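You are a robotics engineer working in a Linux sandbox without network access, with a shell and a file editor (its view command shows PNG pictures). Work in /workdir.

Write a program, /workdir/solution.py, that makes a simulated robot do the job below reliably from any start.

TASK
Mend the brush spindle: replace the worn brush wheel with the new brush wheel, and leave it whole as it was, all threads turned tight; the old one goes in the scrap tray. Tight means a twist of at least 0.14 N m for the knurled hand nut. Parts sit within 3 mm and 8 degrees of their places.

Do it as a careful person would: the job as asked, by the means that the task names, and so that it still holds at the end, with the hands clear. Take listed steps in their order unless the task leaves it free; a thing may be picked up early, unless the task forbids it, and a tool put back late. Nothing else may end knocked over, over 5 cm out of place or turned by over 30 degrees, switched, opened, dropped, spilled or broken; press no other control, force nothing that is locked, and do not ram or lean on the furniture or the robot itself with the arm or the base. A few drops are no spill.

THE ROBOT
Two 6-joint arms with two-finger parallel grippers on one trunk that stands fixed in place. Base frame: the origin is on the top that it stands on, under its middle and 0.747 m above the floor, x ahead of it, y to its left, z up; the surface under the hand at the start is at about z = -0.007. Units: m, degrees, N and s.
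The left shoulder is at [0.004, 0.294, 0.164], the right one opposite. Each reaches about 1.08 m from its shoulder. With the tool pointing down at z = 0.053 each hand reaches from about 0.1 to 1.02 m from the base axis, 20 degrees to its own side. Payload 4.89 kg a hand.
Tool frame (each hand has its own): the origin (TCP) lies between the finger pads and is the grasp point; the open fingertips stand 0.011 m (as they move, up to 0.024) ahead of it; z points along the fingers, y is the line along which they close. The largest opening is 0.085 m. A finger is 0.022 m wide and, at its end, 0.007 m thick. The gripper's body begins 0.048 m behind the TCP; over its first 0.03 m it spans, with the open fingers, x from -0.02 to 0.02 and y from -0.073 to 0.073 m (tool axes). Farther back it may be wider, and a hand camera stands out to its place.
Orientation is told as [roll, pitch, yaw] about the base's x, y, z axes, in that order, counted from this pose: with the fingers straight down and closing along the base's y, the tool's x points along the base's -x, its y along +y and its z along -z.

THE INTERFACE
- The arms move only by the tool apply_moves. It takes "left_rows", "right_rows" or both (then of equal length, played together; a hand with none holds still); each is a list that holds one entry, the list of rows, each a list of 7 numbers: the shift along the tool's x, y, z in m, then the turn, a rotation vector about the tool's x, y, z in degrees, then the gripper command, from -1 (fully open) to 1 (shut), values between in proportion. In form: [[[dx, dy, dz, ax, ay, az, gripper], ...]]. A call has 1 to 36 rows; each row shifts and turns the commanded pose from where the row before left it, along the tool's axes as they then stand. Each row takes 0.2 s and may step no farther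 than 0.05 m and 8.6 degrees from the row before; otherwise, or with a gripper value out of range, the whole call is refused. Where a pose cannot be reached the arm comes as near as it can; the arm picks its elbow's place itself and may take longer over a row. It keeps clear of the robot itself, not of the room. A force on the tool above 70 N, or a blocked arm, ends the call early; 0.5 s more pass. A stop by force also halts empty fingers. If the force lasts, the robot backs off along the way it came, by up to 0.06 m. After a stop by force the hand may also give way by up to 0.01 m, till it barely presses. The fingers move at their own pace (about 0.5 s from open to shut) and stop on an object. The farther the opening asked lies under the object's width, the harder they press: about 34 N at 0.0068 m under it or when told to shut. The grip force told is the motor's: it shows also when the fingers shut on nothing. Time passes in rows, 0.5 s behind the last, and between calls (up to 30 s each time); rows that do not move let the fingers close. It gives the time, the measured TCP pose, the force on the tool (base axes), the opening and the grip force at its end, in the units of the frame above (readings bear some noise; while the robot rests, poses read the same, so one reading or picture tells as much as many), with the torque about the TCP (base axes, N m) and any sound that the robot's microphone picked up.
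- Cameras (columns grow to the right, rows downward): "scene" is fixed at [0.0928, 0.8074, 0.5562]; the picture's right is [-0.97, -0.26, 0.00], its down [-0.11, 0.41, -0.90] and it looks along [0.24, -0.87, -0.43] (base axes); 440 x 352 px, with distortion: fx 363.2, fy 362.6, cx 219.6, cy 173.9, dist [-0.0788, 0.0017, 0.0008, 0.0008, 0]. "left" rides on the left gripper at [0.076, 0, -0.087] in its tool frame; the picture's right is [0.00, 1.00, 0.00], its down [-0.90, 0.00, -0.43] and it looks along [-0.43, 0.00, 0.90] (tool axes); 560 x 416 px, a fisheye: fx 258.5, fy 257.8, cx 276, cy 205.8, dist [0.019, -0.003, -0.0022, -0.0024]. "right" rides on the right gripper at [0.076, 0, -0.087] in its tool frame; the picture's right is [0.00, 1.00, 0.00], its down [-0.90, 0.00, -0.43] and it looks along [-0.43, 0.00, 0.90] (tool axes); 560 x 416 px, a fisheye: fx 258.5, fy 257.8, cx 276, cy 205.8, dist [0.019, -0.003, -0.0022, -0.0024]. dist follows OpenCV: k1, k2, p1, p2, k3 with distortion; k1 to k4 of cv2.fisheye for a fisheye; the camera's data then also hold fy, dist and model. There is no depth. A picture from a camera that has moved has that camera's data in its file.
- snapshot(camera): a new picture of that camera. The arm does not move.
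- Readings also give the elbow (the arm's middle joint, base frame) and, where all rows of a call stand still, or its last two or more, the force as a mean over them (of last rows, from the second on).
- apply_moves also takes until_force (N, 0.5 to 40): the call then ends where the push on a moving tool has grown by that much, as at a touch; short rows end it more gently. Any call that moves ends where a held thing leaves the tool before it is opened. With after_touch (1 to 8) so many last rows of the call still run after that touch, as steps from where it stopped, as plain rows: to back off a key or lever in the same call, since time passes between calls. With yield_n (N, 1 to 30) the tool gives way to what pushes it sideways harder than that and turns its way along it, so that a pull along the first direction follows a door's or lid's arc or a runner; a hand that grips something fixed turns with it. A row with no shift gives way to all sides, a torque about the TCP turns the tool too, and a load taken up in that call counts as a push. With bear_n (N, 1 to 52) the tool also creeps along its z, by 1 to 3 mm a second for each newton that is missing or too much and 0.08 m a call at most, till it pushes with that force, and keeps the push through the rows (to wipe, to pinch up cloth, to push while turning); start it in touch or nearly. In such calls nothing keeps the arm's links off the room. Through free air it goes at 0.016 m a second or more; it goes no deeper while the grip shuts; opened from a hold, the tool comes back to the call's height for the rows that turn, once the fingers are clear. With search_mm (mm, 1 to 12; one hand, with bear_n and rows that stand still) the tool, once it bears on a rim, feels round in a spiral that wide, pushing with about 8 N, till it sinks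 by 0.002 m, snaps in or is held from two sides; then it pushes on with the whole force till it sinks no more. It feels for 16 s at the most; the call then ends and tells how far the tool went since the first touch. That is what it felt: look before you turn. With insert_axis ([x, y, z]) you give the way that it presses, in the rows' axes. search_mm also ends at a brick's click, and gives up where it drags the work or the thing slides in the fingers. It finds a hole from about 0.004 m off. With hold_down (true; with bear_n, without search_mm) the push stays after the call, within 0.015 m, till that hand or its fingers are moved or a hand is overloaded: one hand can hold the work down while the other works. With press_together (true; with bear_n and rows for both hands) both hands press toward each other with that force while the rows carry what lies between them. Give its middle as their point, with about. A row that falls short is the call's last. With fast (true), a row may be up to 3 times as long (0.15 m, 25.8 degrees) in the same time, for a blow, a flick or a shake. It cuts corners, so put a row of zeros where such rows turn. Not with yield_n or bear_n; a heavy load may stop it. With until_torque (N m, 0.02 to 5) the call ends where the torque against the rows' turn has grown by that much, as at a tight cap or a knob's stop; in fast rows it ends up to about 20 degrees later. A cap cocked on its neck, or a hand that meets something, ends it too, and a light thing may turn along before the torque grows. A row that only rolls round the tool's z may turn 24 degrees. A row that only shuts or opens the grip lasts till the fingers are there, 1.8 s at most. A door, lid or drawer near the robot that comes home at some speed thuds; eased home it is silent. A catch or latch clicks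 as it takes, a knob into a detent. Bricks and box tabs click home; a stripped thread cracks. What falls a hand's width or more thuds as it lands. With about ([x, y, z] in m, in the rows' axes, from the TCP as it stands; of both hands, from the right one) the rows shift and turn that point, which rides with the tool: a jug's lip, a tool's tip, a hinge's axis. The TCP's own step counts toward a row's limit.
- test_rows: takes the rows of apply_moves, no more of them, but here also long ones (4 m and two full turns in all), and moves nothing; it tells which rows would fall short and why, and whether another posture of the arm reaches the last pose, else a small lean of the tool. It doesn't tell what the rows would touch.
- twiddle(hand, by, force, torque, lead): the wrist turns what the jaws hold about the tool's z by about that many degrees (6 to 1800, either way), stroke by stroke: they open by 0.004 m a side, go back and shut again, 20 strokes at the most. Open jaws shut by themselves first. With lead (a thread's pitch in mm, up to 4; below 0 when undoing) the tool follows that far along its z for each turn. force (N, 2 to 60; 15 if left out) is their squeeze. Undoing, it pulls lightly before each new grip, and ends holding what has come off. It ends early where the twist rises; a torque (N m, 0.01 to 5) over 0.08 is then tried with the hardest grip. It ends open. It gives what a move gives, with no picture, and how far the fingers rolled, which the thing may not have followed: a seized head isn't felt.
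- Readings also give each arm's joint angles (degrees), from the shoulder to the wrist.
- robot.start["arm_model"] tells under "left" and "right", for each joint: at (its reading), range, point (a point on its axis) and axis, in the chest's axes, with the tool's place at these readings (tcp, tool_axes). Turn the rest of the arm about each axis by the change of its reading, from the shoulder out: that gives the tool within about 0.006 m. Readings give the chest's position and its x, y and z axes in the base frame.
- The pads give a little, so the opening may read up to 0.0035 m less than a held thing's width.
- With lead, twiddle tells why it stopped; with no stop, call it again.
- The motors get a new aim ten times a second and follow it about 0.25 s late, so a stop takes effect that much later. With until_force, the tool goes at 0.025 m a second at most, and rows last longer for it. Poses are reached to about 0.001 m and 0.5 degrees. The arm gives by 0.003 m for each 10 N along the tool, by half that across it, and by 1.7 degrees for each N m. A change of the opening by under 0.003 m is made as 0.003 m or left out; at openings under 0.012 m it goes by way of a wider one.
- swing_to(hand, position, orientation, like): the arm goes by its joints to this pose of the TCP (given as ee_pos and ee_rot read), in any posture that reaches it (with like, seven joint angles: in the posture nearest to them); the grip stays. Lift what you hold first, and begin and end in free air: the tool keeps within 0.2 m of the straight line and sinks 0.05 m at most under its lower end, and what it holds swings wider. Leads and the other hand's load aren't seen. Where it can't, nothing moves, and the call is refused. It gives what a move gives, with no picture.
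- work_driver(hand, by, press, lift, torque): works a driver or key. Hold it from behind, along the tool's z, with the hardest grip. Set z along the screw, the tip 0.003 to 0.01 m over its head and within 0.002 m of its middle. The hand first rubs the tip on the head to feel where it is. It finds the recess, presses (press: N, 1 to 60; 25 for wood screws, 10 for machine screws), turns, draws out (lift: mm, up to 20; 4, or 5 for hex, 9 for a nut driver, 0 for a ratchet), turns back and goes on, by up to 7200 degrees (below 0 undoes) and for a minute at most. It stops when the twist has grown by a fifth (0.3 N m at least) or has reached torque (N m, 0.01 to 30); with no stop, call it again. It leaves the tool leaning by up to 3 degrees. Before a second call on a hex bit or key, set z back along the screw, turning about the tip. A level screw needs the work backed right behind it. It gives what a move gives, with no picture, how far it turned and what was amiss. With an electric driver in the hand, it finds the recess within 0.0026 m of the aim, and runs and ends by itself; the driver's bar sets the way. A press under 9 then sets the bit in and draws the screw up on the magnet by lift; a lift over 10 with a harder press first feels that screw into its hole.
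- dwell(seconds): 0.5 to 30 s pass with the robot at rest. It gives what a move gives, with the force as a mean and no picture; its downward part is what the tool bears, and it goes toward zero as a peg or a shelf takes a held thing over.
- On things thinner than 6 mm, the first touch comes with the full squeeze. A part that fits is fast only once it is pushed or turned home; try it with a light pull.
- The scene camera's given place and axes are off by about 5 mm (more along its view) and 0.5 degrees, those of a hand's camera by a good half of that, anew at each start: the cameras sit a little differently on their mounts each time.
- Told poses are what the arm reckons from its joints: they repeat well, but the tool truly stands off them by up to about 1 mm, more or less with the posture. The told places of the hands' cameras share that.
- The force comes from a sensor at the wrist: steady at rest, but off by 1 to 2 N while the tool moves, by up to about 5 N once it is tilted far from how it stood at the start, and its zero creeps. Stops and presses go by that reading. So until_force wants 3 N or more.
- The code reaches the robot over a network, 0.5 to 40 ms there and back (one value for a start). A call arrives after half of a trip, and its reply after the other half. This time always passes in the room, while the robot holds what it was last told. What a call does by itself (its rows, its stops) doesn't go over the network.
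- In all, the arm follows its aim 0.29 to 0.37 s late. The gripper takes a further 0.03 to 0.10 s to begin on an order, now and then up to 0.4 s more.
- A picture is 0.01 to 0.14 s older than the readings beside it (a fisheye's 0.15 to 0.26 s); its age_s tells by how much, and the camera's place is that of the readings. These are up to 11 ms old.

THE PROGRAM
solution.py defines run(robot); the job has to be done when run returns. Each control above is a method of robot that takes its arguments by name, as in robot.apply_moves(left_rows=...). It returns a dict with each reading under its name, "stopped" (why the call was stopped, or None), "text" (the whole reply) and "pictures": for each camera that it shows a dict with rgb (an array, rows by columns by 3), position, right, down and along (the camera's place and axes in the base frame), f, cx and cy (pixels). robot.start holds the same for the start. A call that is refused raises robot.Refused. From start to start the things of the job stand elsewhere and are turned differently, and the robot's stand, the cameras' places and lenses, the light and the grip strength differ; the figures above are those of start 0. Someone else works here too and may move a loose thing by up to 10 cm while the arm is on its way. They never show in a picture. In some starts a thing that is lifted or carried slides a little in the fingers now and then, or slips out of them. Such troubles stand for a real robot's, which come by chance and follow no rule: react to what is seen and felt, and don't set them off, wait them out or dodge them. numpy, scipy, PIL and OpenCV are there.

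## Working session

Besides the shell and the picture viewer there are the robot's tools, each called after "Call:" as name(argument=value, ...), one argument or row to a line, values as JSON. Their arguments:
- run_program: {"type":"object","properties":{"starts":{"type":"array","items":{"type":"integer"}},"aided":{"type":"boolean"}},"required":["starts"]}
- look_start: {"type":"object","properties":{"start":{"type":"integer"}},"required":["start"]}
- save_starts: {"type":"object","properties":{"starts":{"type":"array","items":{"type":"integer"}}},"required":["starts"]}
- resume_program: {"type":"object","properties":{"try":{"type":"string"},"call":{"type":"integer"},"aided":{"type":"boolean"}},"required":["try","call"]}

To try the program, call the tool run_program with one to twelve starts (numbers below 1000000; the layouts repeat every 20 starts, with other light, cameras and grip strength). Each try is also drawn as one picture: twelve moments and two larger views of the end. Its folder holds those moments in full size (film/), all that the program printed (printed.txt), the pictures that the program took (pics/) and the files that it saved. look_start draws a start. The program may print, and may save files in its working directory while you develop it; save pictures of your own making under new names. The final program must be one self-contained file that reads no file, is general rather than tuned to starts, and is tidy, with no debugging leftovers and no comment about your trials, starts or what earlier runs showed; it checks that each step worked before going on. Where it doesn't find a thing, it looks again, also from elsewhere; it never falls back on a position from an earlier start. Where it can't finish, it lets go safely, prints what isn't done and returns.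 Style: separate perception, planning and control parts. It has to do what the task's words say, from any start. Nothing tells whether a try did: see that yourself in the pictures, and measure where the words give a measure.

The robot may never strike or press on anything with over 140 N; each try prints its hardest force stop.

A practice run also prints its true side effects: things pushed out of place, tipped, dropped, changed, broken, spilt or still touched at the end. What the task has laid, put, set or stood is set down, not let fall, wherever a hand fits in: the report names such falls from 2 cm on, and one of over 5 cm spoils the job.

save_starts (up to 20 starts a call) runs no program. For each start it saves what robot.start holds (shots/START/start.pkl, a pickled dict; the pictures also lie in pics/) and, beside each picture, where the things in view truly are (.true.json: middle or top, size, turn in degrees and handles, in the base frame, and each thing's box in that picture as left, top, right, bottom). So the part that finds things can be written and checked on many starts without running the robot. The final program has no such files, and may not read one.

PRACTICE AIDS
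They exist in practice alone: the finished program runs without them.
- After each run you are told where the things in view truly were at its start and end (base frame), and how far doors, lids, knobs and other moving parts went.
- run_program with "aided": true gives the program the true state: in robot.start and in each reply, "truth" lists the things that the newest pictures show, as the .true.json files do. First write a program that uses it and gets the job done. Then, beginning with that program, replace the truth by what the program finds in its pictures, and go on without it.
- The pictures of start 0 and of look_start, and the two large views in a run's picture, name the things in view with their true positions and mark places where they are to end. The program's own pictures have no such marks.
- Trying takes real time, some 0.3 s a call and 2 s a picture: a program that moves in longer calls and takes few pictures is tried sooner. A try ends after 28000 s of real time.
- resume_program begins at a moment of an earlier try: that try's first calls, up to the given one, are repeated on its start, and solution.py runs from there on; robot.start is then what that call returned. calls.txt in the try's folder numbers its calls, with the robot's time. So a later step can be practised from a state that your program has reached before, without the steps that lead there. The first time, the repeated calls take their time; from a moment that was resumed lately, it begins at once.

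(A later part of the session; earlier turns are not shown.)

View /workdir/v/a.png

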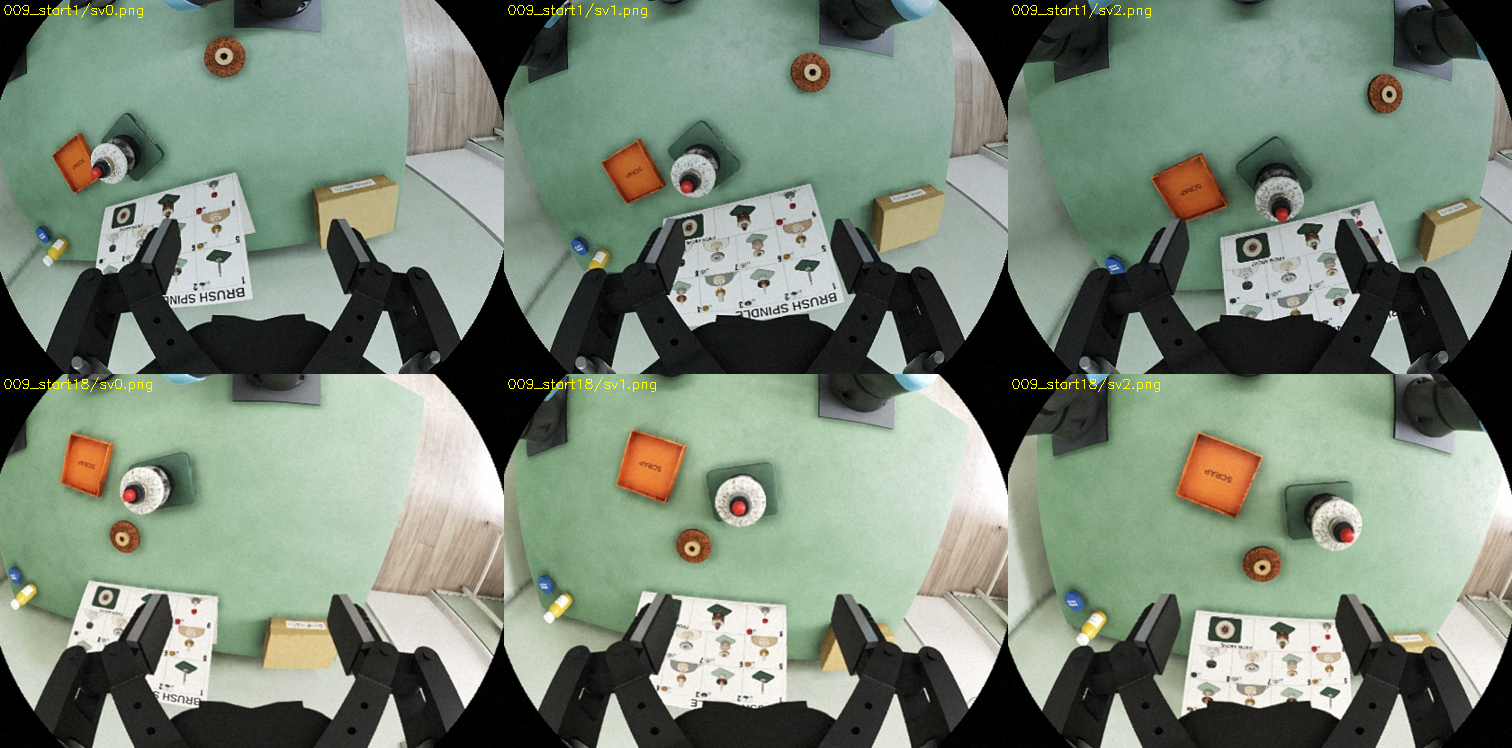

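```bash
cd /workdir && grep -n "more\|slow\|quick\|push\|touch\|relax\|pulltest" runs/008_start0/printed.txt | cut -c1-150 | sed 's/  */ /g' | head -42; grep -n "centre\|pull \|grip" runs/005_start0/printed.txt | cut -c1-170 | sed 's/  */ /g' | head -10
```

```text
17:more t421.1 p [350.7 -22.7 167.9] r [-0.1, -0.1, -163.9] e [-0.3 -0.2 -0.1] F [-0.2 -0.4 0.1] Tz 0.15 op 0.0344 34.1 | rel [ 0.3 0.7 -17
18:more t421.9 p [350.7 -22.7 167.9] r [-0.1, -0.1, -165.8] e [-0.3 -0.2 -0.1] F [-0.5 -0.2 0.8] Tz 0.16 op 0.0344 33.3 | rel [ 0.3 0.7 -17
19:more t422.8 p [350.7 -22.7 167.9] r [-0.1, -0.1, -167.9] e [-0.3 -0.2 -0.1] F [ 0. -0.6 0.9] Tz 0.19 op 0.0344 33.6 | rel [ 0.3 0.7 -17
20:more t423.7 p [350.7 -22.7 167.9] r [-0.1, -0.1, -169.8] e [-0.3 -0.2 -0.1] F [ 0.5 -0.6 0.8] Tz 0.22 op 0.0344 33.4 | rel [ 0.3 0.7 -17
21:more t424.6 p [350.7 -22.7 167.9] r [-0.1, -0.1, -171.7] e [-0.3 -0.2 -0.1] F [ 0. -0.3 0.2] Tz 0.22 op 0.0344 34.4 | rel [ 0.3 0.7 -17
22:more t425.5 p [350.7 -22.7 167.9] r [-0.1, -0.1, -173.9] e [-0.3 -0.2 -0.1] F [ 0.7 -0.9 0.3] Tz 0.27 op 0.0344 33.6 | rel [ 0.3 0.7 -17
23:more t426.4 p [350.7 -22.6 167.9] r [-0.1, -0.1, -175.6] e [-0.3 -0.1 -0.1] F [ 0. -0.6 0.3] Tz 0.28 op 0.0344 33.5 | rel [ 0.3 0.6 -17
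24:more t427.3 p [350.7 -22.6 167.9] r [-0.1, -0.1, -177.8] e [-0.3 -0.1 -0.1] F [0.5 0.5 0.4] Tz 0.25 op 0.0344 33.8 | rel [ 0.3 0.6 -17.9]
25:more t428.2 p [350.7 -22.6 167.9] r [-0.1, -0.1, -179.9] e [-0.3 -0.1 -0.1] F [ 0.4 -0.5 0.3] Tz 0.26 op 0.0344 33.5 | rel [ 0.3 0.6 -17
26:more t429.1 p [350.7 -22.6 167.8] r [-0.1, -0.1, 178.7] e [-0.3 -0.1 -0.2] F [-0.2 -1.2 0.6] Tz 0.44 op 0.0344 33.4 | rel [ 0.3 0.6 -17.
30:slow t437.3 p [350.7 -22.7 167.9] r [-0.1, -0.1, -170.9] e [-0.3 -0.2 -0.1] F [0.1 0.1 0.2] Tz -0.2 op 0.0344 33.8 stopped in row 19 (left han
31:more t438.2 p [350.7 -22.7 167.9] r [-0.1, -0.1, -170.9] e [-0.3 -0.2 -0.1] F [-0.2 -0.1 0.4] Tz -0.01 op 0.0344 33.9 | rel [ 0.3 0.7 -1
32:more t439.1 p [350.7 -22.7 167.9] r [-0.1, -0.1, -171.1] e [-0.3 -0.2 -0.1] F [-0.1 0. 0.3] Tz 0.21 op 0.0344 34.2 | rel [ 0.3 0.7 -17
33:more t440.0 p [350.7 -22.7 167.9] r [-0.1, -0.1, -171.7] e [-0.3 -0.2 -0.1] F [-0.3 -0.1 0.4] Tz 0.23 op 0.0344 33.6 | rel [ 0.3 0.7 -17
35:quick t442.8 p [350.8 -22.7 168. ] r [-0.2, -0.1, 178.2] e [-0.2 -0.2 0. ] F [0.7 0.1 1. ] Tz -0.08 op 0.0337 31.3 stopped in row 4 (left hand
36:more t443.7 p [350.8 -22.7 168. ] r [-0.1, -0.1, 179.2] e [-0.2 -0.2 0. ] F [ 0.4 -0.6 0.3] Tz 0.13 op 0.0337 31.6 | rel [ 0.2 0.7 -18.
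37:more t444.6 p [350.8 -22.7 168. ] r [-0.1, -0.1, 178.9] e [-0.2 -0.2 0. ] F [ 0.2 -0.6 0.5] Tz 0.13 op 0.0337 31.0 | rel [ 0.2 0.7 -18.
38:more t445.5 p [350.8 -22.7 168. ] r [-0.1, -0.1, 178.1] e [-0.2 -0.2 0. ] F [ 0.3 -0.8 0.1] Tz 0.15 op 0.0337 31.0 | rel [ 0.2 0.7 -18.
44:touch t463.3 p [350.7 -22.7 187.3] r [0.0, -0.1, -0.1] e [-0.3 -0.3 -0. ] F [-0.1 -0.3 1.1] Tz 0.02 op 0.0196 34.2 stopped in row 9 (left hand
45:push t464.2 p [350.7 -22.7 187.3] r [0.0, -0.1, -0.1] e [-0.3 -0.3 1. ] F [-0.2 -0.2 2.8] Tz 0.03 op 0.0196 33.7 | rel [ 0.3 0.7 -17.3]
46:push t465.1 p [350.8 -22.8 187.2] r [0.0, -0.1, -0.1] e [-0.2 -0.4 1.9] F [-0.6 0.2 5.3] Tz 0.02 op 0.0196 33.1 | rel [ 0.2 -0.2 -17.2]
47:push t466.0 p [350.8 -22.9 187.2] r [0.0, -0.2, -0.1] e [-0.2 -0.5 2.9] F [-1.1 0.9 7.7] Tz 0.02 op 0.0196 33.5 | rel [ 0.2 -0.1 -17.2]
48:push t466.9 p [350.8 -23. 187.2] r [0.0, -0.2, -0.1] e [-0.2 -0.6 3.9] F [-1.4 1.2 10.3] Tz 0.03 op 0.0196 33.7 | rel [ 0.2 0. -18.2]
49:push t467.8 p [350.8 -23. 187.1] r [-0.1, -0.2, -0.1] e [-0.2 -0.6 4.8] F [-2. 1.6 12.2] Tz 0.03 op 0.0196 34.1 | rel [ 0.2 0. -18.1
50:push t468.7 p [350.7 -22.8 187.1] r [-0.2, -0.3, -0.1] e [-0.3 -0.4 5.8] F [-1.6 0.1 14.1] Tz 0.03 op 0.0196 33.9 | rel [ 0.3 -0.2 -18.1
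51:push t469.6 p [350.8 -23. 187. ] r [-0.1, -0.2, -0.1] e [-0.2 -0.6 6.7] F [-2.8 2.1 16.9] Tz 0.03 op 0.0196 34.2 | rel [ 0.2 0. -18. 
52:push t470.5 p [350.6 -22.4 186. ] r [-0.2, -0.1, -0.1] e [-0.4 0. 6.7] F [-3.4 1. 17.1] Tz 0.05 op 0.0196 33.5 {'heard': 'snap'} | rel [
53:push t471.4 p [350.6 -22.4 185.9] r [0.0, 0.0, -0.1] e [-0.4 0. 7.6] F [-5.8 2.3 20.1] Tz 0.03 op 0.0196 33.6 | rel [ 0.4 0.4 -17.9] 
54:push t472.2 p [350.6 -22.4 185.8] r [0.0, -0.1, -0.1] e [-0.4 0. 8.5] F [-6.4 2.6 22.7] Tz 0.03 op 0.0196 33.7 | rel [ 0.4 0.4 -17.8]
55:push t473.1 p [350.6 -22.4 185.7] r [0.0, -0.2, -0.1] e [-0.4 0. 9.4] F [-4.9 4.1 24.4] Tz 0.01 op 0.0196 33.9 | rel [ 0.4 0.4 -17.7]
56:push t474.0 p [350.6 -22.4 185.6] r [0.0, -0.2, -0.1] e [-0.4 0. 10.3] F [-4.7 4.2 24.2] Tz 0.03 op 0.0196 33.7 | rel [ 0.4 0.4 -17.6]
57:relax t474.9 p [350.6 -22.5 185.5] r [0.1, -0.1, -0.1] e [-0.4 -0.1 -0.1] F [ 0. -0.5 1.3] Tz 0.03 op 0.0196 33.7 | rel [ 0.4 0.5 -17.5]
58:pulltest t476.2 p [350.6 -22.4 185.5] r [0.1, -0.1, -0.1] e [-0.4 0. -0.1] F [ 0.2 -0.5 0.2] Tz 0.02 op 0.0196 33.8 stopped in row 4 (left hand
6:right_gripper_force: 0.0
```

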